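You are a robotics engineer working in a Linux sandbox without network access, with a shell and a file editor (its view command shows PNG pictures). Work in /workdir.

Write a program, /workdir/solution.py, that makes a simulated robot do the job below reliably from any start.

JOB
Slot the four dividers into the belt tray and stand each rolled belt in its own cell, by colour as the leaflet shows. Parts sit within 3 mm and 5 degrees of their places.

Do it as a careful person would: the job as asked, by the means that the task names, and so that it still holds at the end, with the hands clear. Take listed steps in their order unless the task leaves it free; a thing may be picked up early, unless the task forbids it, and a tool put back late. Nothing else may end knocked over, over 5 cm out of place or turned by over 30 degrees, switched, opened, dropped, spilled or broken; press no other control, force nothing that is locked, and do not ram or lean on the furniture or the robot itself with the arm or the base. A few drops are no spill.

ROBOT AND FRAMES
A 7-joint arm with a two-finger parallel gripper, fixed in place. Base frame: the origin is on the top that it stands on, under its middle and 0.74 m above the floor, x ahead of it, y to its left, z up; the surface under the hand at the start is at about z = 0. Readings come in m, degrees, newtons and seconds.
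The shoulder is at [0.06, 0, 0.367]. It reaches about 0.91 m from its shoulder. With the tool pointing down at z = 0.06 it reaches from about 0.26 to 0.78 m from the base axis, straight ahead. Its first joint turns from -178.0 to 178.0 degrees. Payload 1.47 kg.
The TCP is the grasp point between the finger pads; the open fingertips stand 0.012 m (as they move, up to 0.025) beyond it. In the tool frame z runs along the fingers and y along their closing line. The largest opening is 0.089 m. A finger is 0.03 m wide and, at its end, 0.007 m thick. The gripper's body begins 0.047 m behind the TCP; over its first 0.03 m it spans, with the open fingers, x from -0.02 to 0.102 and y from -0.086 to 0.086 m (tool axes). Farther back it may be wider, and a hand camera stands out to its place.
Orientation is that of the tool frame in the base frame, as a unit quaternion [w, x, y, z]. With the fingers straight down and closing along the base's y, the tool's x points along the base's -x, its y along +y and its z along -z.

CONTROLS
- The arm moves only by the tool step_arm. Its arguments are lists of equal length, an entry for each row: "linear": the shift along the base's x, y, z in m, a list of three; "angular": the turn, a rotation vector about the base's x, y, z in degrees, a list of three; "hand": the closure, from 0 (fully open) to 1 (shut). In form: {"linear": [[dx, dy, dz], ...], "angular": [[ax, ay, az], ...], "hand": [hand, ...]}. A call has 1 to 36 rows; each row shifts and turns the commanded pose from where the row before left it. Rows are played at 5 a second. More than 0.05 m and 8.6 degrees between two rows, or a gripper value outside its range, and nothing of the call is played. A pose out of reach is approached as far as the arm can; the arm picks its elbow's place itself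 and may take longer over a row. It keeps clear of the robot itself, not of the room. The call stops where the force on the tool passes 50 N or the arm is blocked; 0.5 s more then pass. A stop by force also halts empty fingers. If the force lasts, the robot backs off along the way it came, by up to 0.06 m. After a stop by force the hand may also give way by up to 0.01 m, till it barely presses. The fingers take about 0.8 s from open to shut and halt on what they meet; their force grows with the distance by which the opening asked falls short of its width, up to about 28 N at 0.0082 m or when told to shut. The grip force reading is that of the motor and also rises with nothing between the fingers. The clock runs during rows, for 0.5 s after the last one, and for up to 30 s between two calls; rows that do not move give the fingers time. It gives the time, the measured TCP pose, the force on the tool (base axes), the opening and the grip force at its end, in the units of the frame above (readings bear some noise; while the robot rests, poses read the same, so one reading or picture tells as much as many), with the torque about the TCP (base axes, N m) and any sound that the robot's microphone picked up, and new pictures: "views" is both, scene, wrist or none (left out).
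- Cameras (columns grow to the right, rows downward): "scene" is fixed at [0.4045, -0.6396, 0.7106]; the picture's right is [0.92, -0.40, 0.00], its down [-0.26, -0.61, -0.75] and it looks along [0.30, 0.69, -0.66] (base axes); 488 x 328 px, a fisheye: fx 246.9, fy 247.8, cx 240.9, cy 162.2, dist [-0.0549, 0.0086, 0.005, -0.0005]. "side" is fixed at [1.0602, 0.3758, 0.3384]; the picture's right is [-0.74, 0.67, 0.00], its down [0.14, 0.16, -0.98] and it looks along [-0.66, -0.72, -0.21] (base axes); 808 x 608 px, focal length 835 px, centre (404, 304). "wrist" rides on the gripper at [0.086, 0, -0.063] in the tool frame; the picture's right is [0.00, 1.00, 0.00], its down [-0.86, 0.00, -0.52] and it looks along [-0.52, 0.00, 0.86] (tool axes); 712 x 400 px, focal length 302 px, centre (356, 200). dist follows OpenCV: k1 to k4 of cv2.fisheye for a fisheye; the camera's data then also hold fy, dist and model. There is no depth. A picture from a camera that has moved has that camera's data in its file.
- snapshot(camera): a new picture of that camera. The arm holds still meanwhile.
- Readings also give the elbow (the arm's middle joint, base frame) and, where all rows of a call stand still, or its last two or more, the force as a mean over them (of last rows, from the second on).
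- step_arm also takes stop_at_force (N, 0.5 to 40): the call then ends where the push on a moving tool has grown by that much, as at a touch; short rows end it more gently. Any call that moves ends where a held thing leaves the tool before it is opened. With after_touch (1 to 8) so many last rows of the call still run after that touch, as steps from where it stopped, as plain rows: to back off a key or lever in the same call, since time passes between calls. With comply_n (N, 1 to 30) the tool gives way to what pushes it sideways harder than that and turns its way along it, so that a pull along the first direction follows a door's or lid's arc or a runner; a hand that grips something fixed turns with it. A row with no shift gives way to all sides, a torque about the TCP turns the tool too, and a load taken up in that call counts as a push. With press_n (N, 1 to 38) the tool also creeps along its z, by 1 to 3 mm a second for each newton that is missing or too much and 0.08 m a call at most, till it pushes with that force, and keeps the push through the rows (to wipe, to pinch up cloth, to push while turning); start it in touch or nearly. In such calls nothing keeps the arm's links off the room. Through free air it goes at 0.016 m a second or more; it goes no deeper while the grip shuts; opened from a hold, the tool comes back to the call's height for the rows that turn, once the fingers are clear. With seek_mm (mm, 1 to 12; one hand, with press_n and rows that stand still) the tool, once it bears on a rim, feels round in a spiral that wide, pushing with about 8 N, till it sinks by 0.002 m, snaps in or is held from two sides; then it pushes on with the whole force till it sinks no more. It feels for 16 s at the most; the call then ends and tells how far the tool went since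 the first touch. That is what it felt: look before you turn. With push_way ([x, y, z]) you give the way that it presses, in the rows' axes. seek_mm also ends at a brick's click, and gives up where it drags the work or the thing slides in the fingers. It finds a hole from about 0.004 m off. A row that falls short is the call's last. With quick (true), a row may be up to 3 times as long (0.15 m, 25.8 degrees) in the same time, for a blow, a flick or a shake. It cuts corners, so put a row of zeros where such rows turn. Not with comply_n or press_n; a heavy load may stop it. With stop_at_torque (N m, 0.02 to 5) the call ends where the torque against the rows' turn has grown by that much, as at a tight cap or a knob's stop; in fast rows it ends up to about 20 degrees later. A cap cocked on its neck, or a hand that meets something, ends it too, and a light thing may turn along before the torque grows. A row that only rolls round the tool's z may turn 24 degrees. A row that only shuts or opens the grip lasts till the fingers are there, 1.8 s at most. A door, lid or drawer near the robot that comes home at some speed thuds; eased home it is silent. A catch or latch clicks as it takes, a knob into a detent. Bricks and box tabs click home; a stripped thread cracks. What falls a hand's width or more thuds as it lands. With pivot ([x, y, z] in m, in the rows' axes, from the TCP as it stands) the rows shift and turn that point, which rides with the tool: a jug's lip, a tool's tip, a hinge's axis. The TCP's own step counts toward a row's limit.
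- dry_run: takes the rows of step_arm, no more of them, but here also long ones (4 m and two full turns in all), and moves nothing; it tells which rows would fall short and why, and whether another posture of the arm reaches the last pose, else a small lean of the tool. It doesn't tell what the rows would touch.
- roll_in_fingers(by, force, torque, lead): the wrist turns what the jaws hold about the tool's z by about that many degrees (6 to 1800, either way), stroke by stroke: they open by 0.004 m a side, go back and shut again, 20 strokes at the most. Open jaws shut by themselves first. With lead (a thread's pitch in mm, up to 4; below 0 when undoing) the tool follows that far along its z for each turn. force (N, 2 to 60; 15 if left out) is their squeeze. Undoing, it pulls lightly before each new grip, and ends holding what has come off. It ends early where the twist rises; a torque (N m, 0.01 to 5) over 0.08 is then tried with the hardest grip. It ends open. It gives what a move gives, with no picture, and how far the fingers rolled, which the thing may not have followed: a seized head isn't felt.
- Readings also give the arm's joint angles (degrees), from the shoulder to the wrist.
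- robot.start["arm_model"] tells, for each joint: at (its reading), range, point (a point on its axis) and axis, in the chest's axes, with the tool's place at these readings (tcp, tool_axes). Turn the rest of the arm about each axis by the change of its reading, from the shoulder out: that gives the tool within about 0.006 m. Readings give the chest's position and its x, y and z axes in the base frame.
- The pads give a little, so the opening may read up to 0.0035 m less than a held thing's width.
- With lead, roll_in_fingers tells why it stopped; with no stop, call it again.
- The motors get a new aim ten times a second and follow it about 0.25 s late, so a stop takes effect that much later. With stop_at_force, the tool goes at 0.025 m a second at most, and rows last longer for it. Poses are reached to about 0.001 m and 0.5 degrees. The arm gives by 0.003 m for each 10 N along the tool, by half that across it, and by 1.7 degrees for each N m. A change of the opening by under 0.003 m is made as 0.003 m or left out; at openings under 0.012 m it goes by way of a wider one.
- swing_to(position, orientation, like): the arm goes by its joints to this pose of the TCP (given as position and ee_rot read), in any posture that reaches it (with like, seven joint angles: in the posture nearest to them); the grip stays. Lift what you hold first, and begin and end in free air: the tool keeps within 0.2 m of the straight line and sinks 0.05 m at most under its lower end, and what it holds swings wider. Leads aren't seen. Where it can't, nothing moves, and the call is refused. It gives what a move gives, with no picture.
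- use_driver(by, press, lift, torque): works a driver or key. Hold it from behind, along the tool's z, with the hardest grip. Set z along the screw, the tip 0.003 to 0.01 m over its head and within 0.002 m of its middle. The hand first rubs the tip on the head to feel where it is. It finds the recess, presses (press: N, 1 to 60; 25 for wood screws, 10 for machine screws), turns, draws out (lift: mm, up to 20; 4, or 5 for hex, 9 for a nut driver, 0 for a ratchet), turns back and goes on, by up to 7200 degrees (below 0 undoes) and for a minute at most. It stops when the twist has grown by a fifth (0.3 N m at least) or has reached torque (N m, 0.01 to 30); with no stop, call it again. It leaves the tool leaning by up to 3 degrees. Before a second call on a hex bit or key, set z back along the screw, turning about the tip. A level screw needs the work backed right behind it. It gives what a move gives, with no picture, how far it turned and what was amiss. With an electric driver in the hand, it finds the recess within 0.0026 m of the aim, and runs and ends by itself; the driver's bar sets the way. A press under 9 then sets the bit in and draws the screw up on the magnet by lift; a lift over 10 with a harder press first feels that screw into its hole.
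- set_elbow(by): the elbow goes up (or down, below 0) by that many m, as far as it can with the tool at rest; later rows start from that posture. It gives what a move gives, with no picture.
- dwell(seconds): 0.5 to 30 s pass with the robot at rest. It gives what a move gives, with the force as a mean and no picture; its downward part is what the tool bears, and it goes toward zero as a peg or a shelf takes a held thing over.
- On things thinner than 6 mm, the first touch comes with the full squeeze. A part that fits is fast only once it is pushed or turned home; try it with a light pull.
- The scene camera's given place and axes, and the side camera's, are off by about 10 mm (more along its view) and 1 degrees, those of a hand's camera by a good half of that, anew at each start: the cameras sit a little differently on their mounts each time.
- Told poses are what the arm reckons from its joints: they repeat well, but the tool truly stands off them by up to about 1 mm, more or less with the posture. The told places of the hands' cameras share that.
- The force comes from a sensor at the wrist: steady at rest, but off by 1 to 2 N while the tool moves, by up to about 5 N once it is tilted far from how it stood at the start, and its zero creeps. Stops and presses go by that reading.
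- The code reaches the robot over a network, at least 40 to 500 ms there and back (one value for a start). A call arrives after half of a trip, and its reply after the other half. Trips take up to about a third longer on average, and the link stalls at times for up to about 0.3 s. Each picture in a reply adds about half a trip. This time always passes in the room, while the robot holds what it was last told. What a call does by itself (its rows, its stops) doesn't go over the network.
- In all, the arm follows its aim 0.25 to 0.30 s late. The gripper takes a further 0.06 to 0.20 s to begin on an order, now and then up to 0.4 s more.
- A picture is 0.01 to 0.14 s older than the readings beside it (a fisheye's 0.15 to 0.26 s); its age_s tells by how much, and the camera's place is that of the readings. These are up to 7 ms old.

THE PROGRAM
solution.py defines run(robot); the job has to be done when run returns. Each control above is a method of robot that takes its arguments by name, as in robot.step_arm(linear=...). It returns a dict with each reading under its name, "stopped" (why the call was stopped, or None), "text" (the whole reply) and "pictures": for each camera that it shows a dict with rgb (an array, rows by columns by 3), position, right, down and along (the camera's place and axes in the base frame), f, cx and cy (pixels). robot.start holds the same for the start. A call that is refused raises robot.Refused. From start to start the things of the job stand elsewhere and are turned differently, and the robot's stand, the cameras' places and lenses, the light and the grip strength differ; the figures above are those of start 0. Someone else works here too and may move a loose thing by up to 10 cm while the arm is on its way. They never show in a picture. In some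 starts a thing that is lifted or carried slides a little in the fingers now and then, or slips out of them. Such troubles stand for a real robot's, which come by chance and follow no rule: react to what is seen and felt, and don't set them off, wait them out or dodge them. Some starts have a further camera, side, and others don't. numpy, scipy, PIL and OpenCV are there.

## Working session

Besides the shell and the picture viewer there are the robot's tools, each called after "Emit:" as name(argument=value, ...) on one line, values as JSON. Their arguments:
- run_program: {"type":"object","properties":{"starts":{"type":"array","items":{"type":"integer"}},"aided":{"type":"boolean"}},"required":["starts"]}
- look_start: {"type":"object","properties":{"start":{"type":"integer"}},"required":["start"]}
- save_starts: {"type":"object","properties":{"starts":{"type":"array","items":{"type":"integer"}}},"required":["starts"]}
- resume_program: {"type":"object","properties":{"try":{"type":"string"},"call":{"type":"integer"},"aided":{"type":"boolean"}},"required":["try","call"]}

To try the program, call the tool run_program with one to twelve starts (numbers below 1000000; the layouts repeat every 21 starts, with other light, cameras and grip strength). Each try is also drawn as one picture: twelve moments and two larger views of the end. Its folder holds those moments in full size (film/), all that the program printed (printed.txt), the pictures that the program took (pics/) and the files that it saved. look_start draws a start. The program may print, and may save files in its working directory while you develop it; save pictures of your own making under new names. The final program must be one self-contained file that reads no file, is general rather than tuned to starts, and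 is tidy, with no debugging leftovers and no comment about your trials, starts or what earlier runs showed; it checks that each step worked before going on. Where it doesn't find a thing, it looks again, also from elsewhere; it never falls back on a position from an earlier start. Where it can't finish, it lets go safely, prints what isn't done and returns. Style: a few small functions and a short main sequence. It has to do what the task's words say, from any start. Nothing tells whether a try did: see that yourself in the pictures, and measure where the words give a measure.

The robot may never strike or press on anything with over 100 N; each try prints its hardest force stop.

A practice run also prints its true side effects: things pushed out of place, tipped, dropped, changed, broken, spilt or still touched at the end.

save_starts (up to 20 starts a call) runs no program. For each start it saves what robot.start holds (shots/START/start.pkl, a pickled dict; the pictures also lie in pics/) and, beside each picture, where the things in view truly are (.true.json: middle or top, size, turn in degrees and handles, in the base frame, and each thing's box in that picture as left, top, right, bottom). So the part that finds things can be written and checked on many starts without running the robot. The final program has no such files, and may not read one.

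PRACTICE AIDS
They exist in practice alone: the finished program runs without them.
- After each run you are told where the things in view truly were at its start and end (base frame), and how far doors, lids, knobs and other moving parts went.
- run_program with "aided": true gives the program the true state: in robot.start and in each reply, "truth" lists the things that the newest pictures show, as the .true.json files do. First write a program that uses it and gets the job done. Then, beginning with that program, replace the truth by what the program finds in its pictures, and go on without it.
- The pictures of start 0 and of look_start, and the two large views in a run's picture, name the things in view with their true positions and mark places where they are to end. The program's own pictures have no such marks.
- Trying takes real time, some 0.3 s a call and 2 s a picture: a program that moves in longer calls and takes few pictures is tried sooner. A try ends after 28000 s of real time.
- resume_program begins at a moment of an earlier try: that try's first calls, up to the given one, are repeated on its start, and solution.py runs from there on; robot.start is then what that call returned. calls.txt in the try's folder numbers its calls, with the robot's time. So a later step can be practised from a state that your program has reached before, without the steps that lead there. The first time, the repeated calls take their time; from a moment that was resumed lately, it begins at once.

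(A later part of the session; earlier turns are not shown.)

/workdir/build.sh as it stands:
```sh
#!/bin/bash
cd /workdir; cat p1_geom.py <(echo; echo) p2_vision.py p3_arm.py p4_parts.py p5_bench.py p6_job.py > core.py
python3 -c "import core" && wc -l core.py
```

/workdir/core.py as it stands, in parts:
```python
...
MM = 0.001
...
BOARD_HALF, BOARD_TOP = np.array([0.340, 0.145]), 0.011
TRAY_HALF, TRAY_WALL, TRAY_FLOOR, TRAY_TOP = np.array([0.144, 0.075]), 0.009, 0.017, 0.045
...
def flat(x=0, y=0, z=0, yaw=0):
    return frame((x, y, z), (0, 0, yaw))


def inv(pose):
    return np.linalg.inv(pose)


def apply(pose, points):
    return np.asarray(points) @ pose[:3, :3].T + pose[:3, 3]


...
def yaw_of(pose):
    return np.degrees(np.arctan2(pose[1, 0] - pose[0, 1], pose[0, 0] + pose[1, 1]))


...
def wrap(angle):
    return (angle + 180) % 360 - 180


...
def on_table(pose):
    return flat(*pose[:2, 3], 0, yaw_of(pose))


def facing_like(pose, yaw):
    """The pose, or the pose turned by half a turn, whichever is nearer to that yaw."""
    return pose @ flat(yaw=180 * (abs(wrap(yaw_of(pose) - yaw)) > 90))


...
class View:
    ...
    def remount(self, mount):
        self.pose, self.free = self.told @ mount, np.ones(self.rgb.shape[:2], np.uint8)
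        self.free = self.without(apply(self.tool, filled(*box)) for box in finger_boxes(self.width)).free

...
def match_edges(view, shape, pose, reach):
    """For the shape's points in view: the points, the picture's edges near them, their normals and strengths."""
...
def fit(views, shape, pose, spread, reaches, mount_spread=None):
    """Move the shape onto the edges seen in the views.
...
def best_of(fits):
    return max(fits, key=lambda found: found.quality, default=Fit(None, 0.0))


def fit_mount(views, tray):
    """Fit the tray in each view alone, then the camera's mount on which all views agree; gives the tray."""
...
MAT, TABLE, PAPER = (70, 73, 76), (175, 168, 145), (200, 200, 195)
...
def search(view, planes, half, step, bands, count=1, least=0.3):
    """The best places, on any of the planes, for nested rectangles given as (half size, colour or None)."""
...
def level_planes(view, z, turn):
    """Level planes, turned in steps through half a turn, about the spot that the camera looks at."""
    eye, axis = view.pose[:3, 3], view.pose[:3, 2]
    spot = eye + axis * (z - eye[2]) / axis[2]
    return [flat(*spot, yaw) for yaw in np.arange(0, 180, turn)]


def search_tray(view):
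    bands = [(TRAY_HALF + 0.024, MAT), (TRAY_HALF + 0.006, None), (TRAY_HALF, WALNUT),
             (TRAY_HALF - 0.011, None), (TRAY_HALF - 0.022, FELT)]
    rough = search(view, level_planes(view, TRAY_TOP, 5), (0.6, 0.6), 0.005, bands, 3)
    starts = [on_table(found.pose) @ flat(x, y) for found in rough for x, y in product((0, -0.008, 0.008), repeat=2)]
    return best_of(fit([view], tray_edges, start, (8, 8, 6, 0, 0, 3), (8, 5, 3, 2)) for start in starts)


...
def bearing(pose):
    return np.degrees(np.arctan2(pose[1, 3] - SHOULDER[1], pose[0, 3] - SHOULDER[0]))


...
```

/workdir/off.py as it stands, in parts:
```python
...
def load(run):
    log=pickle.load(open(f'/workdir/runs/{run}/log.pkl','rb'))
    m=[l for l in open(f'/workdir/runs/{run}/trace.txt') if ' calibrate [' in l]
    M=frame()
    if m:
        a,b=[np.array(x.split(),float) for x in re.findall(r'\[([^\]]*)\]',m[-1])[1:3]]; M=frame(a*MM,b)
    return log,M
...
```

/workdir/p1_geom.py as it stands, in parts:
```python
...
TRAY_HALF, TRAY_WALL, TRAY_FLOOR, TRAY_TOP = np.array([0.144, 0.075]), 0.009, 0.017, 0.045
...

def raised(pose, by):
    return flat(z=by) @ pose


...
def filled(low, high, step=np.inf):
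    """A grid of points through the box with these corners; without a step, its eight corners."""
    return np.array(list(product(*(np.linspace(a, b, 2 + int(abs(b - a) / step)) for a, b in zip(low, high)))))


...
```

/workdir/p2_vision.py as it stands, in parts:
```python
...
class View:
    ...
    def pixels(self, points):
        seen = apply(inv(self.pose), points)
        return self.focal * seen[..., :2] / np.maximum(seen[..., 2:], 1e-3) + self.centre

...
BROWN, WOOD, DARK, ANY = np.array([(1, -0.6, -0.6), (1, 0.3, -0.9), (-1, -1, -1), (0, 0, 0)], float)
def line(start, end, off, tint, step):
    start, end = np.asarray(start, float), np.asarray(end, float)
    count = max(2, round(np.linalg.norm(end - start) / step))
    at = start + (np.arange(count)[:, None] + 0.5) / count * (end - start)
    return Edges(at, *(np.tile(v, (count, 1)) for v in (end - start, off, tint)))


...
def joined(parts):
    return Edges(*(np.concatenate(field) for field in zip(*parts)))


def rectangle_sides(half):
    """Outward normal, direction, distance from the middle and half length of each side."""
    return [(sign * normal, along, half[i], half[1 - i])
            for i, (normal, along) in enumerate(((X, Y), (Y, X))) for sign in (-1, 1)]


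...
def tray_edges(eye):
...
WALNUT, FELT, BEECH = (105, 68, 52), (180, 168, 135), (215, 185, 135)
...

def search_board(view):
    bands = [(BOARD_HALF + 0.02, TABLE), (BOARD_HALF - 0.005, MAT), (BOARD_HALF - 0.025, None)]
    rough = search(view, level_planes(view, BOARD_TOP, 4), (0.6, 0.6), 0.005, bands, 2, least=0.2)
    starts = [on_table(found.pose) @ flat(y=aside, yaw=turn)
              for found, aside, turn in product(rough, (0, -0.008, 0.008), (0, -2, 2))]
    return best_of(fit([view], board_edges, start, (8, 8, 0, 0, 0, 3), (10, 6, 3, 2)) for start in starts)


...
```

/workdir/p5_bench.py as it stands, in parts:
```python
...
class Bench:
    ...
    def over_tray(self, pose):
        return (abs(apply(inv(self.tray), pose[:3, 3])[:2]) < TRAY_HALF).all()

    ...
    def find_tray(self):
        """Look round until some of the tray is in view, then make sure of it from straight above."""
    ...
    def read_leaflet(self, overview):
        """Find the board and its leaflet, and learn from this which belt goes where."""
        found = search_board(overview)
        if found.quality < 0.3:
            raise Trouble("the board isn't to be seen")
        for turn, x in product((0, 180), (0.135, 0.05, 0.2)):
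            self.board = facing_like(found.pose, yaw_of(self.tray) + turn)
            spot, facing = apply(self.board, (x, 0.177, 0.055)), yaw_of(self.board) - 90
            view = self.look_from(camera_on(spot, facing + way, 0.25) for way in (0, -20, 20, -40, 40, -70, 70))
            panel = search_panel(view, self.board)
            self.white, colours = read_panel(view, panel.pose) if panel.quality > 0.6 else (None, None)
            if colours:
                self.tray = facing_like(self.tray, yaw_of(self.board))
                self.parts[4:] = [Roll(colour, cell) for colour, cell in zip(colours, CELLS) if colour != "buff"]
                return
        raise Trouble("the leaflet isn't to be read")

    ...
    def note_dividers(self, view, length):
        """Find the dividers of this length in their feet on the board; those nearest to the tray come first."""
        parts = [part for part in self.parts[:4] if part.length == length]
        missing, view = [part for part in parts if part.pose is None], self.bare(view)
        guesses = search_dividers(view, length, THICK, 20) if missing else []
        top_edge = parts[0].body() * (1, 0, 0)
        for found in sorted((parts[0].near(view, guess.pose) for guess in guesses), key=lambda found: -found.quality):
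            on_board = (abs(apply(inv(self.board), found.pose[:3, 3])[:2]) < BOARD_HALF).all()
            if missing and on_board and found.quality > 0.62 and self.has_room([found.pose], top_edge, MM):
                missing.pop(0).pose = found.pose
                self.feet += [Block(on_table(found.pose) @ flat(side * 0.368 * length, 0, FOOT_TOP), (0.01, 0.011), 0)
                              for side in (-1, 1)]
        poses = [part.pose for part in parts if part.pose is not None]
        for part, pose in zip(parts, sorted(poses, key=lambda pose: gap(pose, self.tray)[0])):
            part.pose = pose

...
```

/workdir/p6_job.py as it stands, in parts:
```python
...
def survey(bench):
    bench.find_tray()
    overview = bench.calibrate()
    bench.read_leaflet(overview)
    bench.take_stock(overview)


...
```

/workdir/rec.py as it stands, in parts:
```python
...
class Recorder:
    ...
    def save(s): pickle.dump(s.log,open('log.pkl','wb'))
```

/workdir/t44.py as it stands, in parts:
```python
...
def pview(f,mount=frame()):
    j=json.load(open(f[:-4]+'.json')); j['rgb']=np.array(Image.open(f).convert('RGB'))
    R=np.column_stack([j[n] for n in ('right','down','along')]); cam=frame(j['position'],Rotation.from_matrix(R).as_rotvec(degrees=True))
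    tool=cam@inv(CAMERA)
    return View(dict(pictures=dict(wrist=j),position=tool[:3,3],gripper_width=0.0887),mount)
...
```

```bash
cd /workdir && cat p6_job.py && ls runs/027_start646/pics | head -50 && cat runs/027_start646/printed.txt
```

```text
# ---------------------------------------------------------------- the job

HOVER = 0.05
SPARE_SPOTS = ([(x, y, BOARD_TOP) for x, y in ((0, 0.068), (0, 0.125), (0.21, 0.07), (-0.22, -0.06), (0.22, -0.04))]
               + [(x, -0.2, 0) for x in (0, -0.1, 0.1, -0.2, 0.2)])
NUDGES = MM * np.array([(0, 0), (0, 0), (0.7, 0), (-0.7, 0)])


def above(hand):
    """The hand drawn back as nearly upward as it can be with a part between its fingers."""
    return frame(HOVER * unit(Z - hand[2, 1] * hand[:3, 1])) @ hand


def spare_places(bench, part, turns=(frame(),)):
    """Free places on the table where the part can be put down, turned like this and then any way round."""
    places, body = [], part.body()
    for (x, y, floor), yaw, turn in product(SPARE_SPOTS, range(0, 360, 90), turns):
        spot, turned = bench.board @ flat(x, y, floor, yaw), apply(turn, body)
        if bench.has_room([raised(spot, 0.0085)], turned * (1, 1, 0), 0.008, part):
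            places.append(raised(spot, -turned[:, 2].min()) @ turn)
    return places


def works(bench, part, pose, grip):
    """Whether the hand can come and go with this grip where the part has that pose."""
    hands = pose @ grip.hand, above(pose @ grip.hand)
    return (tilt_of(hands[0] @ FLIP) < 76 and all(map(in_reach, hands))
            and all(bench.has_room(hands, hand_points(width), MM, part) for width in (grip.width, grip.opening)))


def destinations(bench, part):
    """Lists of places for the part, the best first: seated, upright, to be taken up from its top, or just turned."""
    yield [raised(bench.tray @ seat, part.drop) for seat in part.seats]
    yield spare_places(bench, part)
    if part.astray:
        turned = spare_places(bench, part, part.half_turns)
        righting = [grip for grip in part.rescue_grips() if tilt_of(grip.hand @ FLIP) < 70]
        yield [place for place in [bench.tray @ ledge for ledge in part.ledges] + turned
               if any(works(bench, part, place @ grip.lean, grip) for grip in righting)]
        yield turned


def plans(bench, part):
    """Some unlike grips, each with the place that it takes the part to."""
    def cost(grip):
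        hand = part.pose @ grip.lean @ grip.hand
        return grip.cost + 60 * max(0, 0.19 - posture(hand)[0]) + max(0, tilt_of(hand @ FLIP) - 40) / 30

    def usable(grips):
        return sorted((grip for grip in grips if works(bench, part, part.pose @ grip.lean, grip)), key=cost)

    def is_new(grip):
        return all(gap(grip.lean @ grip.hand, other.lean @ other.hand)[1] > 14 for other, _ in found)

    grips, found = usable(part.grips()), []
    if part.astray or not grips:
        grips += usable(part.rescue_grips())
    for places in destinations(bench, part):
        most = len(found) + 4
        for grip in grips:
            if len(found) < most and is_new(grip):
                handiest = sorted(places, key=lambda place: abs(twist(place @ grip.hand)))
                found += islice(((grip, place) for place in handiest if works(bench, part, place, grip)), 1)
        if len(found) > 1:
            break
    return found


def pushes(bench, part):
    """Ways for the shut fingers to push the part to where they get round it: the hand's poses from start to end."""
    body, blocks, fingers = apply(part.pose, part.body()), bench.blocks(part), hand_points(0.006)
    middle, grips = body.mean(0), [grip for grip in part.rescue_grips() if tilt_of(grip.lean) < 1]

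    def hits(shift):
        return np.sum(distances(blocks, body + shift + 0.003 * Z) <= 0)

    for far, yaw in product(np.arange(0.02, 0.11, 0.01), yaw_of(bench.tray) + np.arange(0, 360, 90)):
        way, steps = heading(yaw), np.arange(0, far + 0.009, 0.003)
        if (max(hits(step * way) for step in steps) <= hits(0)
                and any(works(bench, part, frame(far * way) @ part.pose, grip) for grip in grips)):
            behind = middle * (1, 1, 0) + way * (((body - middle) @ way).min() - 0.02)
            for depth, aside, turn in product((0.0045, 0.003), MM * np.array([0, 2, -2, 4, -4, 6, -6]), (0, 180)):
                start = behind + aside * np.cross(Z, way) + Z * (body[:, 2].max() - depth + fingertip(0))
                hands = [hand_pose(start + step * way, yaw + turn) for step in steps]
                if in_reach(hands[0]) and in_reach(hands[-1]) and bench.has_room(hands[::4], fingers, MM, part):
                    yield hands
                    break


def push_clear(bench, part):
    """Push a part that lies too close to something out into the open."""
    arm, ways = bench.arm, list(islice(pushes(bench, part), 2))
    arm.grip(0)
    hands = ways[bench.travel([above(hands[0]) for hands in ways], [hands[0] for hands in ways])]
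    if arm.move(hands[0], 0.005, stop_at_force=6) or close(arm.tool, hands[0], (0.0025, 2)):
        arm.play(hands, stop_at_force=6)
    arm.move(above(arm.aim))
    part.astray = True


def pick_up(bench, part):
    """Take the part and lift it; gives where it is to go."""
    arm, options = bench.arm, plans(bench, part)
    if not options:
        if not bench.is_home(part, 3):
            push_clear(bench, part)
        raise Trouble(f"the fingers didn't get round the {part.name}")
    options = options[part.misses % len(options):]
    hands = [part.pose @ grip.lean @ grip.hand for grip, _ in options]
    grip, place = options[bench.travel([above(hand) for hand in hands], hands)]
    arm.grip(grip.opening)
    if not part.astray:
        found = part.near(arm.look(), part.pose)
        if found.quality < 0.45:
            raise Trouble(f"the {part.name} has moved")
        part.pose = found.pose
    hand = part.pose @ grip.lean @ grip.hand
    arm.move(above(hand))
    reached = arm.move(hand, 0.005, stop_at_force=6) or close(arm.tool, hand, (0.0025, 2))
    if reached:
        arm.grip(0)
    if not reached or not -0.004 < arm.width - grip.width < 0.008:
        arm.grip(grip.opening)
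        arm.move(above(hand))
        part.misses += 1
        raise Trouble(f"the fingers missed the {part.name}")
    bench.held, bench.grip, bench.grasp = part, grip, grip.hand
    arm.move(raised(hand, HOVER), 0.01)
    bench.check_grip()
    return place


def sight_in(bench, part, seat):
    """Hover over the seat and measure the held part and the tray; gives the hand's pose for setting it down."""
    arm = bench.arm
    for _ in range(2):
        views, hand = [], bench.tray @ seat @ bench.grasp
        for back in part.backs:
            hover = frame((HOVER + part.drop) * Z - back * heading(yaw_of(hand @ FLIP))) @ hand
            if close(arm.aim, hover, (0.05, 15)):
                arm.move(hover, 0.02)
            else:
                bench.travel([hover])
            views.append(arm.look())
        bench.check_grip()
        found = part.in_hand(views, bench.grasp)
        if found.quality > 0.4:
            bench.grasp = inv(found.pose)
            if bench.track_tray([view.without([apply(view.tool @ found.pose, part.body())]) for view in views]):
                return bench.tray @ seat @ bench.grasp
    raise Trouble(f"the {part.name} and the tray aren't to be seen together")


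def slot_in(bench, divider, seat):
    """Lower the divider into its grooves, feeling for them, and press it home."""
    arm = bench.arm
    for nudge in NUDGES:
        goal = sight_in(bench, divider, seat) @ inv(bench.grasp) @ flat(*nudge) @ bench.grasp
        arm.settle(raised(goal, TALL + 0.008))
        goal = frame(arm.aim[:3, 3] - raised(goal, TALL + 0.008)[:3, 3]) @ goal
        if arm.move(raised(goal, TALL - 0.004), 0.0015, stop_at_force=3):
            arm.move(raised(goal, -0.003), 0.002, stop_at_force=8)
            if arm.tool[2, 3] < goal[2, 3] + 0.007:
                return
        arm.rise_to(goal[2, 3] + HOVER, 0.01)
    raise Trouble(f"the {divider.name} doesn't go in")


def stand_in(bench, roll, seat):
    """Lower the roll into its cell until the fingertips are just over the rim."""
    arm = bench.arm
    for _ in range(3):
        goal = sight_in(bench, roll, seat @ flat(yaw=-roll.release_turn))
        goal = raised(goal, max(-MM, TRAY_TOP + MM - apply(goal, hand_points(bench.grip.width))[:, 2].min()))
        arm.move(raised(goal, 0.035))
        if arm.move(raised(goal, 0.008), 0.005, stop_at_force=4):
            arm.move(goal, 0.002, stop_at_force=4)
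        if arm.tool[2, 3] < goal[2, 3] + 0.006:
            return
        arm.rise_to(goal[2, 3] + HOVER, 0.01)
    raise Trouble(f"the {roll.name} doesn't go down")


def let_go(bench):
    arm, part = bench.arm, bench.held
    bench.check_grip()
    arm.grip(bench.grip.opening)
    bench.held = None
    bench.note(part, arm.tool @ inv(bench.grasp), (0.015, 10))
    arm.move(above(arm.aim), 0.015)


def put_down(bench, places):
    """Lower what is held until it touches, at one of the places if the hand gets there, else where it came from."""
    arm, part = bench.arm, bench.held
    hands = [place @ bench.grasp for place in places[:5] + [part.pose]]
    with suppress(Trouble):
        bench.travel([raised(hand, 0.03) for hand in hands], hands)
    if bench.held:
        lowest = apply(arm.aim @ inv(bench.grasp), part.body())[:, 2].min()
        arm.move(raised(arm.aim, -lowest - 0.006), 0.002, stop_at_force=6)
        let_go(bench)


def seat_held(bench, part, seat):
    """Put the held part into its seat and see how it stands; if it doesn't go in, put it aside."""
    try:
        (slot_in if isinstance(part, Divider) else stand_in)(bench, part, seat)
    except Trouble:
        if bench.held:
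            put_down(bench, [place for place in spare_places(bench, part) if works(bench, part, place, bench.grip)])
        bench.check_tray()
        raise
    let_go(bench)
    view = bench.arm.look()
    bench.track_tray([view])
    bench.verify(part, bench.measure(part, view))


def put_home(bench, part):
    """Take the part to its seat, or a step on its way there."""
    bench.arm.grip(part.opening)
    bench.locate(part)
    if bench.is_home(part):
        return
    place = pick_up(bench, part)
    if close(place, part.seat_like(place, bench.tray), (0.015, 1)):
        seat_held(bench, part, inv(bench.tray) @ part.seat_like(place, bench.tray))
    else:
        put_down(bench, [place])
    if not bench.is_home(part):
        raise Trouble(f"the {part.name} isn't in its place yet")


def inspect(bench, parts):
    """Measure the tray and these parts in it from two sides."""
    spot = apply(bench.tray, TRAY_TOP * Z)
    facing = yaw_of(bench.tray) + 45 + 90 * round(wrap(bearing(bench.tray) - yaw_of(bench.tray) - 90) / 90)
    views = [bench.look_from(camera_on(spot, facing + turn, far, tilt) for far in (0.22, 0.28) for tilt in (20, 0, 31))
             for turn in (0, 90)]
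    if not bench.track_tray(views):
        bench.find_tray()
        raise Trouble("the tray has moved")
    for part in parts:
        if bench.is_home(part, 3):
            shape = roll_top_edges if isinstance(part, Roll) else part.edges
            found = fit(views, shape, part.pose, part.in_cell, (6, 4, 3, 2, 2))
            bench.verify(part, found.pose if found.quality > 0.4 else None)


def persist(step, *arguments, tries):
    """Try the step until it works; False if it never does."""
    for _ in range(tries):
        try:
            step(*arguments)
            return True
        except Trouble as trouble:
            print(f"Going on, as {trouble}.")
    return False


def fill(bench, parts):
    """Put these parts home, again if need be; True once they are seen to sit right."""
    for _ in range(4):
        for part in parts:
            if not bench.is_home(part):
                persist(put_home, bench, part, tries=6)
        if persist(inspect, bench, parts, tries=3) and all(map(bench.is_home, parts)):
            return True
    return False


def survey(bench):
    bench.find_tray()
    overview = bench.calibrate()
    bench.read_leaflet(overview)
    bench.take_stock(overview)


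def run(robot):
    bench = Bench(Arm(robot))
    if not persist(survey, bench, tries=3):
        print("Not done: nothing is placed, as the tray and its leaflet weren't made out.")
    elif not all(fill(bench, bench.parts[:count]) for count in (1, 4, len(bench.parts))):
        left = [part.name for part in bench.parts if not bench.is_home(part)]
        print(f"Not done: {', '.join(left) or 'the last check'}.")
    bench.arm.rise_to(CRUISE)
000_scene.json
000_scene.png
000_side.json
000_side.png
000_wrist.json
000_wrist.png
002_wrist.json
002_wrist.png
006_wrist.json
006_wrist.png
012_wrist.json
012_wrist.png
016_wrist.json
016_wrist.png
021_wrist.json
021_wrist.png
026_wrist.json
026_wrist.png
033_wrist.json
033_wrist.png
040_wrist.json
040_wrist.png
043_wrist.json
043_wrist.png
048_wrist.json
048_wrist.png
052_wrist.json
052_wrist.png
055_wrist.json
055_wrist.png
059_wrist.json
059_wrist.png
065_wrist.json
065_wrist.png
071_wrist.json
071_wrist.png
079_wrist.json
079_wrist.png
084_wrist.json
084_wrist.png
088_wrist.json
088_wrist.png
092_wrist.json
092_wrist.png
095_wrist.json
095_wrist.png
099_wrist.json
099_wrist.png
102_wrist.json
102_wrist.png
Going on, as the hand can't get there.
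Going on, as the hand can't get there.
Going on, as the hand can't get there.
Not done: nothing is placed, as the tray and its leaflet weren't made out.
```

```bash
cd /workdir && cat > t60.py <<'EOF'
from t44 import *
run='027_start646'
fs=sorted(glob.glob(f'runs/{run}/pics/*_wrist.png'))
print(fs[:8])
t=search_tray(pview(fs[2])); print('tray',t.quality,t.pose[:3,3],yaw_of(t.pose))
vs=[pview(f) for f in fs[3:7]]
tray=facing_like(on_table(t.pose),bearing(t.pose)-90)
found=fit_mount(vs,tray); vs[0].remount(inv(vs[0].told)@vs[0].pose); v=vs[0]
print(found.quality,found.pose[:3,3],yaw_of(found.pose))
pickle.dump({run:(v,found)},open('over2.pkl','wb'))
bands=[(BOARD_HALF+0.02,TABLE),(BOARD_HALF-0.005,MAT),(BOARD_HALF-0.025,None)]
for c in search(v,level_planes(v,BOARD_TOP,4),(0.6,0.6),0.005,bands,6,least=0.1):
    f=best_of(fit([v],board_edges,on_table(c.pose)@flat(y=a,yaw=t),(8,8,0,0,0,3),(10,6,3,2)) for a,t in product((0,-.008,.008),(0,-2,2)))
    print(np.round(c.pose[:3,3]*1000),yaw_of(c.pose),'%.2f'%c.quality,'->',np.round(f.pose[:3,3]*1000),'%.1f'%yaw_of(f.pose),'%.2f'%f.quality, 'tray in board', np.round(apply(inv(f.pose),found.pose[:3,3])*1000), len(match_edges(v,board_edges,f.pose,2)[0]))
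EOF
OMP_NUM_THREADS=1 python3 t60.py; cat runs/027_start646/calls.txt | head -60; sed -n 1,40p core.py; sed -n 225,260p core.py
```

```text
['runs/027_start646/pics/000_wrist.png', 'runs/027_start646/pics/002_wrist.png', 'runs/027_start646/pics/006_wrist.png', 'runs/027_start646/pics/012_wrist.png', 'runs/027_start646/pics/016_wrist.png', 'runs/027_start646/pics/021_wrist.png', 'runs/027_start646/pics/026_wrist.png', 'runs/027_start646/pics/033_wrist.png']
tray 0.8919293536868024 [ 0.26  0.43 -0.  ] 90.43019892265038
0.8602284255797542 [0.25 0.42 0.  ] -89.83176746492516
[290. 420.  11.] 92.0 0.37 -> [289. 420.   0.] 90.1 0.53 tray in board [ 1. 34.  0.] 180
[ -31. -166.   11.] 88.0 0.33 -> [ -20. -167.    0.] 90.1 0.99 tray in board [ 587. -276.    0.] 22
[ -14. -191.   11.] 92.0 0.33 -> [ -20. -191.    0.] 90.1 0.91 tray in board [ 611. -276.    0.] 24
[291. 370.  11.] 92.0 0.32 -> [289. 374.   0.] 90.2 0.42 tray in board [47. 34.  0.] 180
[293. 320.  11.] 92.0 0.30 -> [289. 323.   0.] 90.2 0.39 tray in board [98. 34.  0.] 178
[ -45. -138.   11.] 84.0 0.28 -> [ -21. -139.    0.] 89.9 0.95 tray in board [ 560. -274.    0.] 22
1 3.5 s swing_to
2 4.3 s step_arm
3 5.7 s dry_run
4 9.2 s step_arm
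5 10.1 s step_arm
6 12.4 s set_elbow
7 13.7 s set_elbow
8 13.8 s dry_run
9 15.2 s step_arm
10 16.1 s step_arm
11 16.2 s dry_run
12 18.2 s step_arm
13 19.0 s step_arm
14 19.9 s step_arm
15 20.0 s dry_run
16 23.4 s step_arm
17 24.2 s step_arm
18 25.3 s step_arm
19 25.4 s dry_run
20 28.8 s step_arm
21 29.6 s step_arm
22 41.2 s step_arm
23 41.5 s dry_run
24 49.3 s step_arm
25 53.5 s step_arm
26 54.6 s step_arm
27 57.4 s set_elbow
28 58.6 s set_elbow
29 58.7 s dry_run
30 60.9 s step_arm
31 61.7 s step_arm
32 63.3 s dry_run
33 65.1 s step_arm
34 65.9 s step_arm
35 68.9 s step_arm
36 73.6 s swing_to
37 74.4 s step_arm
38 75.8 s dry_run
39 78.6 s step_arm
40 79.4 s step_arm
41 80.9 s dry_run
42 82.7 s step_arm
43 83.5 s step_arm
44 83.7 s dry_run
45 85.7 s step_arm
46 86.5 s step_arm
47 87.6 s step_arm
48 88.6 s set_elbow
49 88.7 s dry_run
50 92.3 s step_arm
51 93.1 s step_arm
52 94.0 s step_arm
53 95.0 s set_elbow
54 95.1 s dry_run
55 98.5 s step_arm
56 99.4 s step_arm
57 111.4 s step_arm
58 111.8 s dry_run
59 119.6 s step_arm
60 123.6 s step_arm
"""Slot the dividers into the belt tray and stand the belt rolls in it as the leaflet shows.

Poses are 4x4 matrices in the base frame; lengths are in metres and angles in degrees.
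The tray's and the board's frames lie on the table, x along them and y toward the leaflet.
A divider's or roll's frame lies in the middle of its top face.
"""
from collections import namedtuple
from contextlib import suppress
from copy import copy
from functools import cache
from itertools import chain, islice, product

import cv2
import numpy as np
from scipy.optimize import least_squares, linear_sum_assignment
from scipy.spatial.transform import Rotation

MM = 0.001
X, Y, Z = np.eye(3)

# The kit.
BOARD_HALF, BOARD_TOP = np.array([0.340, 0.145]), 0.011
TRAY_HALF, TRAY_WALL, TRAY_FLOOR, TRAY_TOP = np.array([0.144, 0.075]), 0.009, 0.017, 0.045
PITCH, GROOVE, NOTCH_MOUTH = 0.069, 0.0068, 0.0046
LONG, SHORT, THICK, TALL, FOOT_TOP = 0.277, 0.139, 0.006, 0.028, 0.020
ROLL_WIDE, ROLL_TALL, HOLE_AT = 0.047, 0.035, np.array([-0.0006, 0.0009, 0])
BUCKLE_RADIUS, BUCKLE_AT = 0.0277, -26
CELLS = PITCH * np.array([(x, 0.5) for x in (-1.5, -0.5, 0.5, 1.5)] + [(x, -0.5) for x in (1.5, 0.5, -0.5, -1.5)])
LEAFLET_LEAN, LEAFLET_TOP, PRINT_SCALE = 30, 0.265, 0.479
HUES = {"purple": (0.26, -0.53), "brown": (0.34, 0.14), "red": (0.65, 0.0), "yellow": (0.19, 0.51),
        "white": (-0.01, 0.0), "green": (-0.41, 0.27), "blue": (-0.17, -0.44), "buff": (0.06, 0.15)}

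# The robot.
SHOULDER = np.array([0.06, 0.0, 0.367])
UPPER_ARM, FOREARM, FOREARM_CRANK = 0.2977, 0.3513, 12.75
WRIST_BEHIND, WRIST_ASIDE, WIDEST = 0.247, 0.076, 0.0888


# ---------------------------------------------------------------- geometry

# and the colour direction in which the shape stands out there (zero if unknown).
Edges = namedtuple("Edges", "at along off tint")
Fit = namedtuple("Fit", "pose quality")
BROWN, WOOD, DARK, ANY = np.array([(1, -0.6, -0.6), (1, 0.3, -0.9), (-1, -1, -1), (0, 0, 0)], float)


def line(start, end, off, tint, step):
    start, end = np.asarray(start, float), np.asarray(end, float)
    count = max(2, round(np.linalg.norm(end - start) / step))
    at = start + (np.arange(count)[:, None] + 0.5) / count * (end - start)
    return Edges(at, *(np.tile(v, (count, 1)) for v in (end - start, off, tint)))


def uprights(edges):
    """Lines down a part's side, each given by a point on it and the way off it."""
    return [line(at - Z * (at[2] + 0.003), at - Z * (at[2] + 0.026), off, ANY, 0.0023) for at, off in edges]


def joined(parts):
    return Edges(*(np.concatenate(field) for field in zip(*parts)))


def rectangle_sides(half):
    """Outward normal, direction, distance from the middle and half length of each side."""
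    return [(sign * normal, along, half[i], half[1 - i])
            for i, (normal, along) in enumerate(((X, Y), (Y, X))) for sign in (-1, 1)]


def board_edges(eye):
    return joined(line(n * (d - 0.005) - t * h + Z * BOARD_TOP, n * (d - 0.005) + t * h + Z * BOARD_TOP,
                       n, DARK, 0.01) for n, t, d, h in rectangle_sides(BOARD_HALF))


def tray_edges(eye):
    parts = []
    for n, t, d, h in rectangle_sides(TRAY_HALF):
```

```bash
cd /workdir && cat off.py | head -60; cat > t61.py <<'EOF'
from t44 import *
d={}
for n in (0,1,2): d.update(pickle.load(open(f'over{n}.pkl','rb')))
v,found=d['027_start646']
f=fit([v],board_edges,flat(.289,.42,0,90),(8,8,0,0,0,3),(10,6,3,2))
at,fo,normal,w=match_edges(v,board_edges,f.pose,2)
im=cv2.resize(np.uint8(v.rgb),None,fx=2,fy=2,interpolation=cv2.INTER_CUBIC)
for p,ww in zip(v.pixels(apply(f.pose,at)),w):
    cv2.circle(im,(int(p[0]*2+1),int(p[1]*2+1)),2,(int(255*(1-ww)),int(255*ww),0),-1)
Image.fromarray(im).save('v/a.png')
TRUE=[(420,-290,180),(290,370,-90),(502,92,-135),(290,420,-90),(290,320,-90)]
for k,(v,found) in sorted(d.items()):
    b=search_board(v) if k!='027_start646' else f
    b=facing_like(b.pose,yaw_of(found.pose))
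    print(k,np.round(b[:2,3]*1000),round(yaw_of(b),1),'tray in board',np.round(apply(inv(b),found.pose[:3,3])*1000)[:2],round(wrap(yaw_of(found.pose)-yaw_of(b)),1))
EOF
OMP_NUM_THREADS=1 python3 t61.py
```

```text
import pickle,sys,time
from core import *
from PIL import Image
np.set_printoptions(suppress=True,precision=2,linewidth=200)
def tagged(run):
    log=pickle.load(open(f'/workdir/runs/{run}/log.pkl','rb'))
    truth={}
    for n,k,r in log:
        for t in r.get('truth',[]): truth[t['name'] if t['name']!='short divider' else 's%.2f%.2f'%tuple(t['centre'][:2])]=t
    return [(r['tag'],r) for n,k,r in log if r.get('tag')],truth
def draw(view,items,scale=1):
    im=view.rgb.copy(); im[view.free==0]=im[view.free==0]*0.6+[0,0,100]
    im=cv2.resize(im.clip(0,255).astype(np.uint8),None,fx=scale,fy=scale,interpolation=cv2.INTER_CUBIC)
    for shape,pose in items:
        e=shape(apply(inv(pose),view.pose[:3,3]))
        for u in (view.pixels(apply(pose,e.at))+0.5)*scale-0.5:
            if abs(u).max()<1e4: cv2.circle(im,tuple(np.round(u).astype(int)),0 if scale<2 else 1,(0,255,0),-1)
    return im
def sheet(ims,n,name='a'):
    ims=list(ims)
    while len(ims)%n: ims.append(0*ims[0])
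    Image.fromarray(np.vstack([np.hstack(ims[i:i+n]) for i in range(0,len(ims),n)])).save(f'/workdir/v/{name}.png')
def err(pose,t):
    return np.r_[(pose[:2,3]-t['centre'][:2])*1000,wrap(2*(yaw_of(pose)-t['yaw']))/2]
import re,glob,os
def load(run):
    log=pickle.load(open(f'/workdir/runs/{run}/log.pkl','rb'))
    m=[l for l in open(f'/workdir/runs/{run}/trace.txt') if ' calibrate [' in l]
    M=frame()
    if m:
        a,b=[np.array(x.split(),float) for x in re.findall(r'\[([^\]]*)\]',m[-1])[1:3]]; M=frame(a*MM,b)
    return log,M
def thing(r,name): return [t for t in r['truth'] if name in t['name']]
def roll_pose(t): return flat(*t['centre'][:2],round(t['centre'][2]+0.0172,3),t['yaw'])@flat(-0.002,0.0008)
def crop(v,items,point,half=70,scale=3):
    im=draw(v,items,scale); u=(v.pixels(point)*scale).astype(int); h=half*scale
    im=cv2.copyMakeBorder(im,h,h,h,h,0); u=u.clip(0,np.array([712,400])*scale)
    return im[u[1]:u[1]+2*h,u[0]:u[0]+2*h]
def bench_at(run,call):
    """The bench as saved at or before that call, with the log."""
    log,M=load(run); St=pickle.load(open(f'/workdir/runs/{run}/states.pkl','rb')); d=dict(St[max(k for k in St if k<=call)])
    b=Bench(None); b.parts+=[Roll(n,cell) for n,cell in zip(['purple','brown','red','yellow',None,'white','green','blue'],CELLS) if n]
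    for p,(n,pose,astray) in zip(b.parts,d.pop('parts')): p.pose,p.astray=pose,astray
    b.__dict__.update(d); b.views=lambda *ids:[View(log[i][2],d['mount']) for i in ids]; b.log=log
    b.part=lambda key:[p for p in b.parts if key in p.name][0]
    return b
023_start504 [ 418. -289.] -179.9 tray in board [ -1. -34.] 0.0
023_start505 [287. 368.] -90.0 tray in board [ -2. -33.] -0.0
023_start506 [ 418. -289.] -179.9 tray in board [ -1. -34.] -0.0
023_start507 [501.  92.] -134.9 tray in board [ -1. -34.] -0.1
023_start508 [290. 419.] -90.0 tray in board [ -1. -34.] -0.0
023_start509 [289. 420.] -89.9 tray in board [  0. -34.] 0.0
023_start510 [291. 370.] -89.9 tray in board [ -0. -34.] -0.0
023_start511 [289. 318.] -90.0 tray in board [ -2. -34.] -0.0
023_start512 [290. 418.] -90.0 tray in board [ -1. -34.] 0.0
023_start513 [501.  91.] -135.2 tray in board [ -0. -35.] 0.1
023_start514 [289. 419.] -89.7 tray in board [ -1. -34.] -0.0
023_start515 [ 419. -288.] 180.0 tray in board [ -1. -34.] -0.0
024_start516 [ 420. -289.] -179.9 tray in board [ -1. -34.] -0.1
024_start517 [288. 419.] -90.1 tray in board [ -1. -34.] 0.0
024_start518 [291. 370.] -89.8 tray in board [ -1. -34.] -0.1
024_start519 [288. 418.] -89.8 tray in board [ -1. -34.] -0.0
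024_start520 [288. 420.] -90.0 tray in board [ -0. -34.] 0.0
024_start521 [289. 368.] -89.9 tray in board [ -1. -34.] -0.0
024_start522 [ 419. -289.] 179.9 tray in board [ -1. -34.] 0.1
024_start523 [289. 371.] -90.1 tray in board [ -0. -34.] 0.0
024_start524 [289. 419.] -90.1 tray in board [ -1. -34.] 0.0
024_start525 [ 420. -290.] 180.0 tray in board [ -0. -34.] 0.0
024_start526 [288. 369.] -90.0 tray in board [ -1. -34.] 0.0
024_start527 [ 420. -290.] 180.0 tray in board [ -1. -34.] -0.0
027_start646 [289. 420.] -89.9 tray in board [ -1. -34.] 0.0
```

View /workdir/v/a.png

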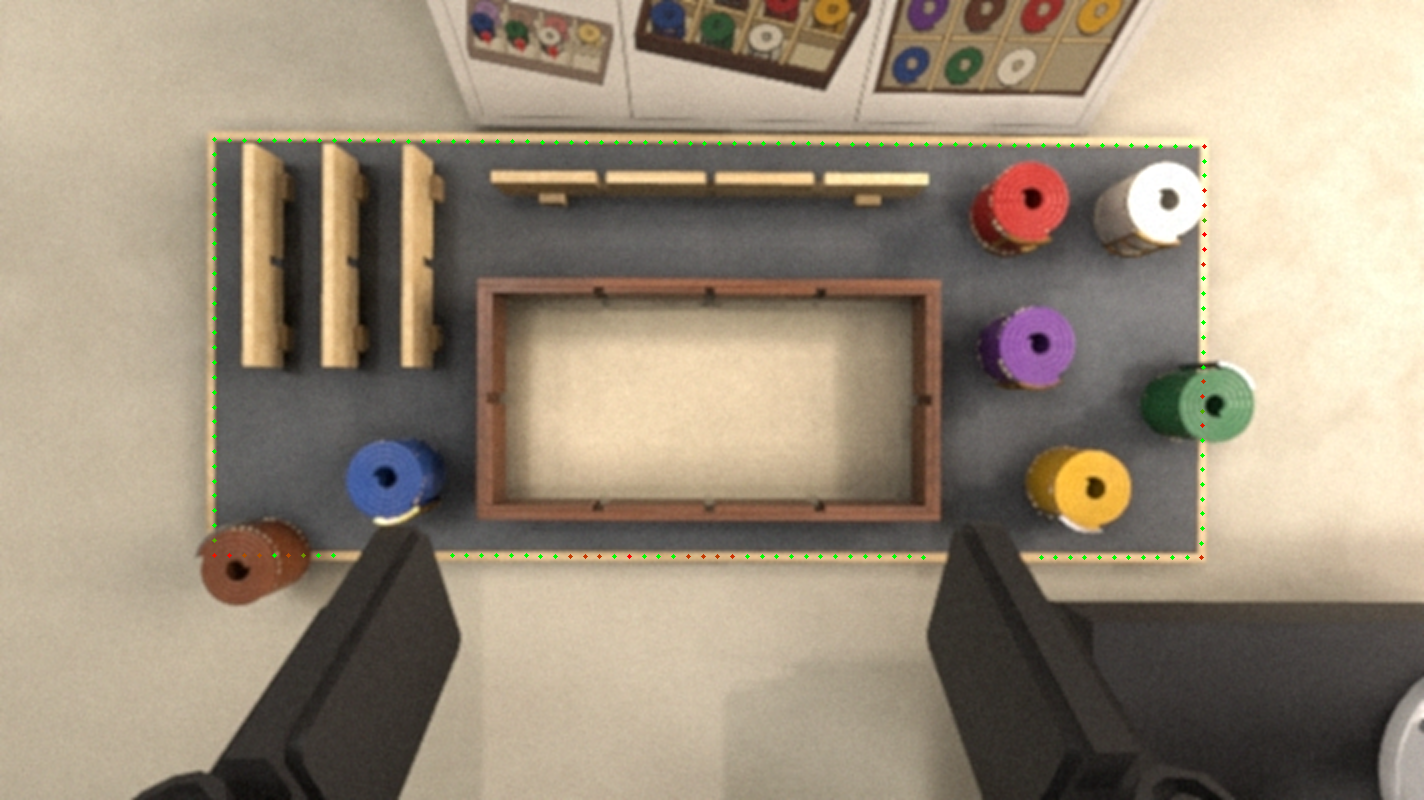

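```bash
cd /workdir && cat > t62.py <<'EOF'
from t44 import *
d={}
for n in (0,1,2): d.update(pickle.load(open(f'over{n}.pkl','rb')))
def edges(inset,z=BOARD_TOP):
    return lambda eye: joined(line(n * (d - inset) - t * h + Z * z, n * (d - inset) + t * h + Z * z, n, DARK, 0.01) for n, t, d, h in rectangle_sides(BOARD_HALF))
for inset in (0.005,0.0055,0.006,0.0065,0.007):
    q=[];off=[]
    for k,(v,found) in sorted(d.items()):
        f=fit([v],edges(inset),found.pose@flat(0,0.034),(8,8,0,0,0,3),(10,6,3,2)); q.append(f.quality); off.append(apply(inv(f.pose),found.pose[:3,3])[:2]*1000)
    print(inset,'min %.2f med %.2f'%(min(q),np.median(q)),np.mean(off,0),np.std(off,0))
EOF
OMP_NUM_THREADS=1 python3 t62.py; grep -n "0.005" p*.py | grep -i "board\|trim\|d - "
```

```text
0.005 min 0.50 med 0.57 [ -0.78 -33.96] [0.43 0.22]
0.0055 min 0.54 med 0.76 [ -0.18 -34.65] [0.43 0.28]
0.006 min 0.78 med 0.90 [  0.13 -35.04] [0.26 0.09]
0.0065 min 0.70 med 0.81 [  0.44 -35.2 ] [0.39 0.12]
0.007 min 0.53 med 0.59 [  0.92 -35.78] [0.7  0.27]
p2_vision.py:90:    return joined(line(n * (d - 0.005) - t * h + Z * BOARD_TOP, n * (d - 0.005) + t * h + Z * BOARD_TOP,
p2_vision.py:360:    bands = [(BOARD_HALF + 0.02, TABLE), (BOARD_HALF - 0.005, MAT), (BOARD_HALF - 0.025, None)]
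p2_vision.py:361:    rough = search(view, level_planes(view, BOARD_TOP, 4), (0.6, 0.6), 0.005, bands, 2, least=0.2)
p5_bench.py:179:        trim = [apply(self.board, filled(n * (d - 0.005) - t * h + Z * BOARD_TOP, n * d + t * h))
p5_old.py:174:        view = view.without(apply(self.board, filled(n * (d - 0.005) - t * h + Z * BOARD_TOP, n * d + t * h))
```

```bash
cd /workdir && cat ed.py && cat build.sh && python3 - <<'EOF'
import re
def sub(f,a,b):
    s=open(f).read(); assert s.count(a)==1,(f,a,s.count(a)); open(f,'w').write(s.replace(a,b))
sub('p1_geom.py',"BOARD_HALF, BOARD_TOP = np.array([0.340, 0.145]), 0.011","BOARD_HALF, BOARD_TRIM, BOARD_TOP = np.array([0.340, 0.145]), 0.006, 0.011")
sub('p2_vision.py','''    return joined(line(n * (d - 0.005) - t * h + Z * BOARD_TOP, n * (d - 0.005) + t * h + Z * BOARD_TOP,
                       n, DARK, 0.01) for n, t, d, h in rectangle_sides(BOARD_HALF))''','''    return joined(line(n * d - t * h + Z * BOARD_TOP, n * d + t * h + Z * BOARD_TOP, n, DARK, 0.01)
                  for n, t, d, h in rectangle_sides(BOARD_HALF - BOARD_TRIM))''')
sub('p2_vision.py','''def search_board(view):
    bands = [(BOARD_HALF + 0.02, TABLE), (BOARD_HALF - 0.005, MAT), (BOARD_HALF - 0.025, None)]
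    rough = search(view, level_planes(view, BOARD_TOP, 4), (0.6, 0.6), 0.005, bands, 2, least=0.2)
    starts = [on_table(found.pose) @ flat(y=aside, yaw=turn)
              for found, aside, turn in product(rough, (0, -0.008, 0.008), (0, -2, 2))]
''','''def search_board(view, tray):
    """The board on which the tray stands."""
    bands = [(BOARD_HALF + 0.02, TABLE), (BOARD_HALF - BOARD_TRIM, MAT), (BOARD_HALF - 0.025, None)]
    rough = search(view, level_planes(view, BOARD_TOP, 4), (0.6, 0.6), 0.005, bands, 20, least=0.15)
    rough = [found for found in rough if is_over(tray, found.pose, BOARD_HALF - TRAY_HALF / 2)]
    starts = [on_table(found.pose) @ flat(y=aside, yaw=turn)
              for found, aside, turn in product(rough[:4], (0, -0.008, 0.008), (0, -2, 2))]
''')
sub('p1_geom.py','''def raised(pose, by):''','''def is_over(pose, rectangle, half):
    return (abs(apply(inv(rectangle), pose[:3, 3])[:2]) < half).all()


def raised(pose, by):''')
sub('p5_bench.py','''        return (abs(apply(inv(self.tray), pose[:3, 3])[:2]) < TRAY_HALF).all()''','''        return is_over(pose, self.tray, TRAY_HALF)''')
sub('p5_bench.py','''            on_board = (abs(apply(inv(self.board), found.pose[:3, 3])[:2]) < BOARD_HALF).all()
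''','''            on_board = is_over(found.pose, self.board, BOARD_HALF)
''')
sub('p5_bench.py',"filled(n * (d - 0.005) - t * h + Z * BOARD_TOP, n * d + t * h))","filled(n * (d - BOARD_TRIM) - t * h + Z * BOARD_TOP, n * d + t * h))")
sub('p5_bench.py','''        found = search_board(overview)
        if found.quality < 0.3:''','''        found = search_board(overview, self.tray)
        if found.quality < 0.4:''')
sub('p6_job.py','''def survey(bench):
    bench.find_tray()''','''def survey(bench):
    bench.board = None
    bench.find_tray()''')
EOF
./build.sh; cat > t63.py <<'EOF'
from t44 import *
d={}
for n in (0,1,2): d.update(pickle.load(open(f'over{n}.pkl','rb')))
for k,(v,found) in sorted(d.items())[int(sys.argv[1])::2]:
    t=time.time(); b=search_board(v,found.pose); q=b.quality
    b=facing_like(b.pose,yaw_of(found.pose))
    print(k,'q %.2f'%q,np.round(b[:2,3]*1000),round(yaw_of(b),1),'tray in board',np.round(apply(inv(b),found.pose[:3,3])*1000)[:2],round(wrap(yaw_of(found.pose)-yaw_of(b)),1),'%.1fs'%(time.time()-t))
EOF
export OMP_NUM_THREADS=1; python3 t63.py 0 > o0.txt & python3 t63.py 1 > o1.txt; wait; sort o0.txt o1.txt
```

```text
def sub(f,a,b):
    s=open(f).read(); assert s.count(a)==1,(f,a,s.count(a)); open(f,'w').write(s.replace(a,b))
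def between(f,a,b,new):
    s=open(f).read(); assert s.count(a)==1,(f,a,s.count(a)); i=s.index(a); j=s.index(b,i+1) if b else len(s); open(f,'w').write(s[:i]+new+s[j:])
#!/bin/bash
cd /workdir; cat p1_geom.py <(echo; echo) p2_vision.py p3_arm.py p4_parts.py p5_bench.py p6_job.py > core.py
python3 -c "import core" && wc -l core.py
1523 core.py
023_start504 q 0.90 [ 419. -290.] -179.9 tray in board [  0. -35.] -0.0 1.2s
023_start505 q 0.79 [288. 369.] -90.0 tray in board [ -0. -35.] 0.0 1.3s
023_start506 q 0.85 [ 419. -290.] -179.9 tray in board [ -0. -35.] -0.0 1.2s
023_start507 q 0.91 [502.  92.] -135.0 tray in board [ -0. -35.] 0.0 1.2s
023_start508 q 0.94 [291. 419.] -90.0 tray in board [ -0. -35.] 0.0 1.3s
023_start509 q 0.86 [290. 420.] -89.8 tray in board [  1. -35.] 0.0 1.2s
023_start510 q 0.91 [292. 371.] -89.8 tray in board [  1. -35.] -0.1 1.2s
023_start511 q 0.85 [291. 320.] -90.1 tray in board [ -0. -35.] -0.0 1.3s
023_start512 q 0.85 [291. 419.] -90.0 tray in board [  0. -35.] -0.0 1.2s
023_start513 q 0.93 [502.  91.] -135.1 tray in board [  0. -35.] 0.0 1.4s
023_start514 q 0.91 [290. 420.] -89.7 tray in board [ -0. -35.] -0.0 1.3s
023_start515 q 0.91 [ 420. -289.] 180.0 tray in board [  0. -35.] -0.0 1.2s
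024_start516 q 0.91 [ 421. -290.] -179.9 tray in board [ -0. -35.] -0.1 1.2s
024_start517 q 0.89 [289. 420.] -90.1 tray in board [  0. -35.] -0.0 1.4s
024_start518 q 0.91 [292. 371.] -89.8 tray in board [  0. -35.] -0.0 1.3s
024_start519 q 0.93 [289. 419.] -89.8 tray in board [  0. -35.] -0.0 1.2s
024_start520 q 0.91 [289. 421.] -90.0 tray in board [  1. -35.] 0.0 1.3s
024_start521 q 0.91 [290. 369.] -89.9 tray in board [  0. -35.] -0.0 1.3s
024_start522 q 0.87 [ 420. -290.] 179.9 tray in board [  0. -35.] -0.0 1.2s
024_start523 q 0.92 [290. 371.] -90.0 tray in board [  0. -35.] 0.0 1.2s
024_start524 q 0.91 [291. 420.] -90.1 tray in board [ -0. -35.] -0.0 1.2s
024_start525 q 0.88 [ 420. -291.] -180.0 tray in board [  0. -35.] -0.0 1.2s
024_start526 q 0.90 [289. 370.] -90.0 tray in board [  0. -35.] 0.0 1.3s
024_start527 q 0.94 [ 421. -291.] -180.0 tray in board [ -0. -35.] -0.1 1.2s
027_start646 q 0.82 [290. 421.] -89.8 tray in board [ -0. -35.] -0.0 1.2s
```

```bash
cd /workdir && cat > t64.py <<'EOF'
from t44 import *
TRUE=[(420,-290,180),(290,370,-90),(502,92,-135),(290,420,-90),(290,320,-90)]
TT=[(flat(x*MM,y*MM,0,a)@flat(0,-0.035))[:2,3] for x,y,a in TRUE]
bands = [(TRAY_HALF + 0.024, MAT), (TRAY_HALF + 0.006, None), (TRAY_HALF, WALNUT),(TRAY_HALF - 0.011, None), (TRAY_HALF - 0.022, FELT)]
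runs=sorted(os.path.basename(d) for d in glob.glob('runs/02[3467]_start*'))[int(sys.argv[1])::2]
for run in runs:
    fs=sorted(glob.glob(f'runs/{run}/pics/*_wrist.png'))[1:]
    out=[]
    for f in fs[:4]:
        view=pview(f)
        rough = search(view, level_planes(view, TRAY_TOP, 5), (0.6, 0.6), 0.005, bands, 3)
        row=[];hit=False
        for r in rough:
            b=best_of(fit([view], tray_edges, on_table(r.pose) @ flat(x, y), (8, 8, 6, 0, 0, 3), (8, 5, 3, 2)) for x, y in product((0, -0.008, 0.008), repeat=2))
            share=len(match_edges(view,tray_edges,b.pose,2)[0])/len(tray_edges(apply(inv(b.pose),view.pose[:3,3])).at)
            true=min(np.hypot(*(b.pose[:2,3]-t)) for t in TT)<0.025
            hit|=true and b.quality>0.55
            row.append('%s%.2f/%.2f'%('T' if true else 'f',b.quality,share))
        out.append(' '.join(row))
        if hit: break
    print(run[-3:],' | '.join(out),flush=True)
EOF
export OMP_NUM_THREADS=1; python3 t64.py 0 > o0.txt & python3 t64.py 1 > o1.txt; wait; sort o0.txt o1.txt
```

```text
504 T0.87/0.99 f0.15/0.79 f0.16/0.85
505 T0.72/0.34 f0.62/0.33 T0.26/0.36
506 T0.85/0.87 T0.20/0.87 f0.23/0.46
507 T0.91/0.79 f0.49/0.52 f0.24/0.70
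508 T0.92/1.00 f0.25/0.83 f0.38/0.98
509 T0.77/0.71 f0.42/0.75 T0.28/0.59
510 T0.86/1.00 f0.12/0.44 f0.40/0.81
511 T0.82/0.66 f0.24/1.00 f0.22/0.54
512 T0.80/0.65 T0.26/0.67 f0.45/0.71
513 T0.91/0.82 f0.28/0.89 f0.36/0.72
514 T0.89/0.80 f0.26/1.00 f0.24/0.85
515 T0.96/0.63 f0.49/0.79 f0.28/0.37
516 T0.91/0.82 T0.29/0.87 f0.40/0.58
517 T0.81/0.87 f0.24/1.00 f0.32/1.00
518 T0.86/1.00 f0.18/0.99 f0.27/0.98
519 T0.83/0.77 f0.33/0.81 f0.25/0.62
520 T0.76/0.68 f0.34/0.32 f0.44/0.74
521 T0.85/0.52 T0.25/0.52 f0.70/0.43
522 T0.85/0.99 f0.26/0.80 f0.17/1.00
523 T0.91/0.72 f0.26/1.00 f0.36/1.00
524 T0.86/0.81 f0.24/1.00 f0.41/0.90
525 T0.67/0.45 T0.24/0.41 f0.24/0.23
526 T0.79/0.74 f0.54/0.38 f0.26/0.77
527 T0.89/1.00 f0.12/0.56 f0.21/0.76
609 T0.94/1.00 f0.27/1.00 f0.29/0.74
610 T0.90/1.00 T0.46/1.00 f0.22/1.00
611 T0.64/0.44 f0.31/0.43 f0.55/0.38
612 T0.89/0.61 f0.46/0.80 f0.25/1.00
613 T0.90/0.79 f0.54/0.83 f0.26/1.00
614 T0.87/0.87 f0.22/1.00 f0.34/1.00
615 T0.80/0.72 f0.54/0.40 f0.13/0.36
616 T0.85/0.51 f0.29/0.63 f0.85/0.31
617 T0.92/1.00 f0.21/0.96 f0.20/0.82
618 T0.91/1.00 T0.23/1.00 f0.13/0.71
619 T0.85/0.82 f0.37/0.91 f0.30/0.89
620 T0.90/0.83 f0.25/0.94 f0.20/0.87
642 T0.84/0.85 f0.47/0.58 f0.25/0.80
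643 T0.92/1.00 f0.24/0.99 f0.23/0.78
644 T0.92/0.96 T0.27/1.00 f0.44/0.82
645 T0.84/1.00 f0.15/1.00 f0.26/0.77
646 T0.81/0.49 T0.23/0.53 f0.41/0.47
647 T0.92/0.93 T0.24/0.97 f0.30/0.61
648 T0.91/0.63 f0.41/0.85 f0.15/0.82
649 T0.91/0.75 f0.22/1.00 f0.31/1.00
650 T0.91/1.00 f0.26/1.00 f0.37/0.99
651 f0.23/1.00 f0.29/0.24 f0.56/0.23 | f0.11/0.75 f0.12/0.90 f0.10/0.70 | T0.91/1.00 T0.27/1.00 f0.22/0.96
652 T0.90/1.00 T0.45/1.00 f0.24/1.00
653 T0.92/1.00 f0.26/0.88 f0.29/0.21
```

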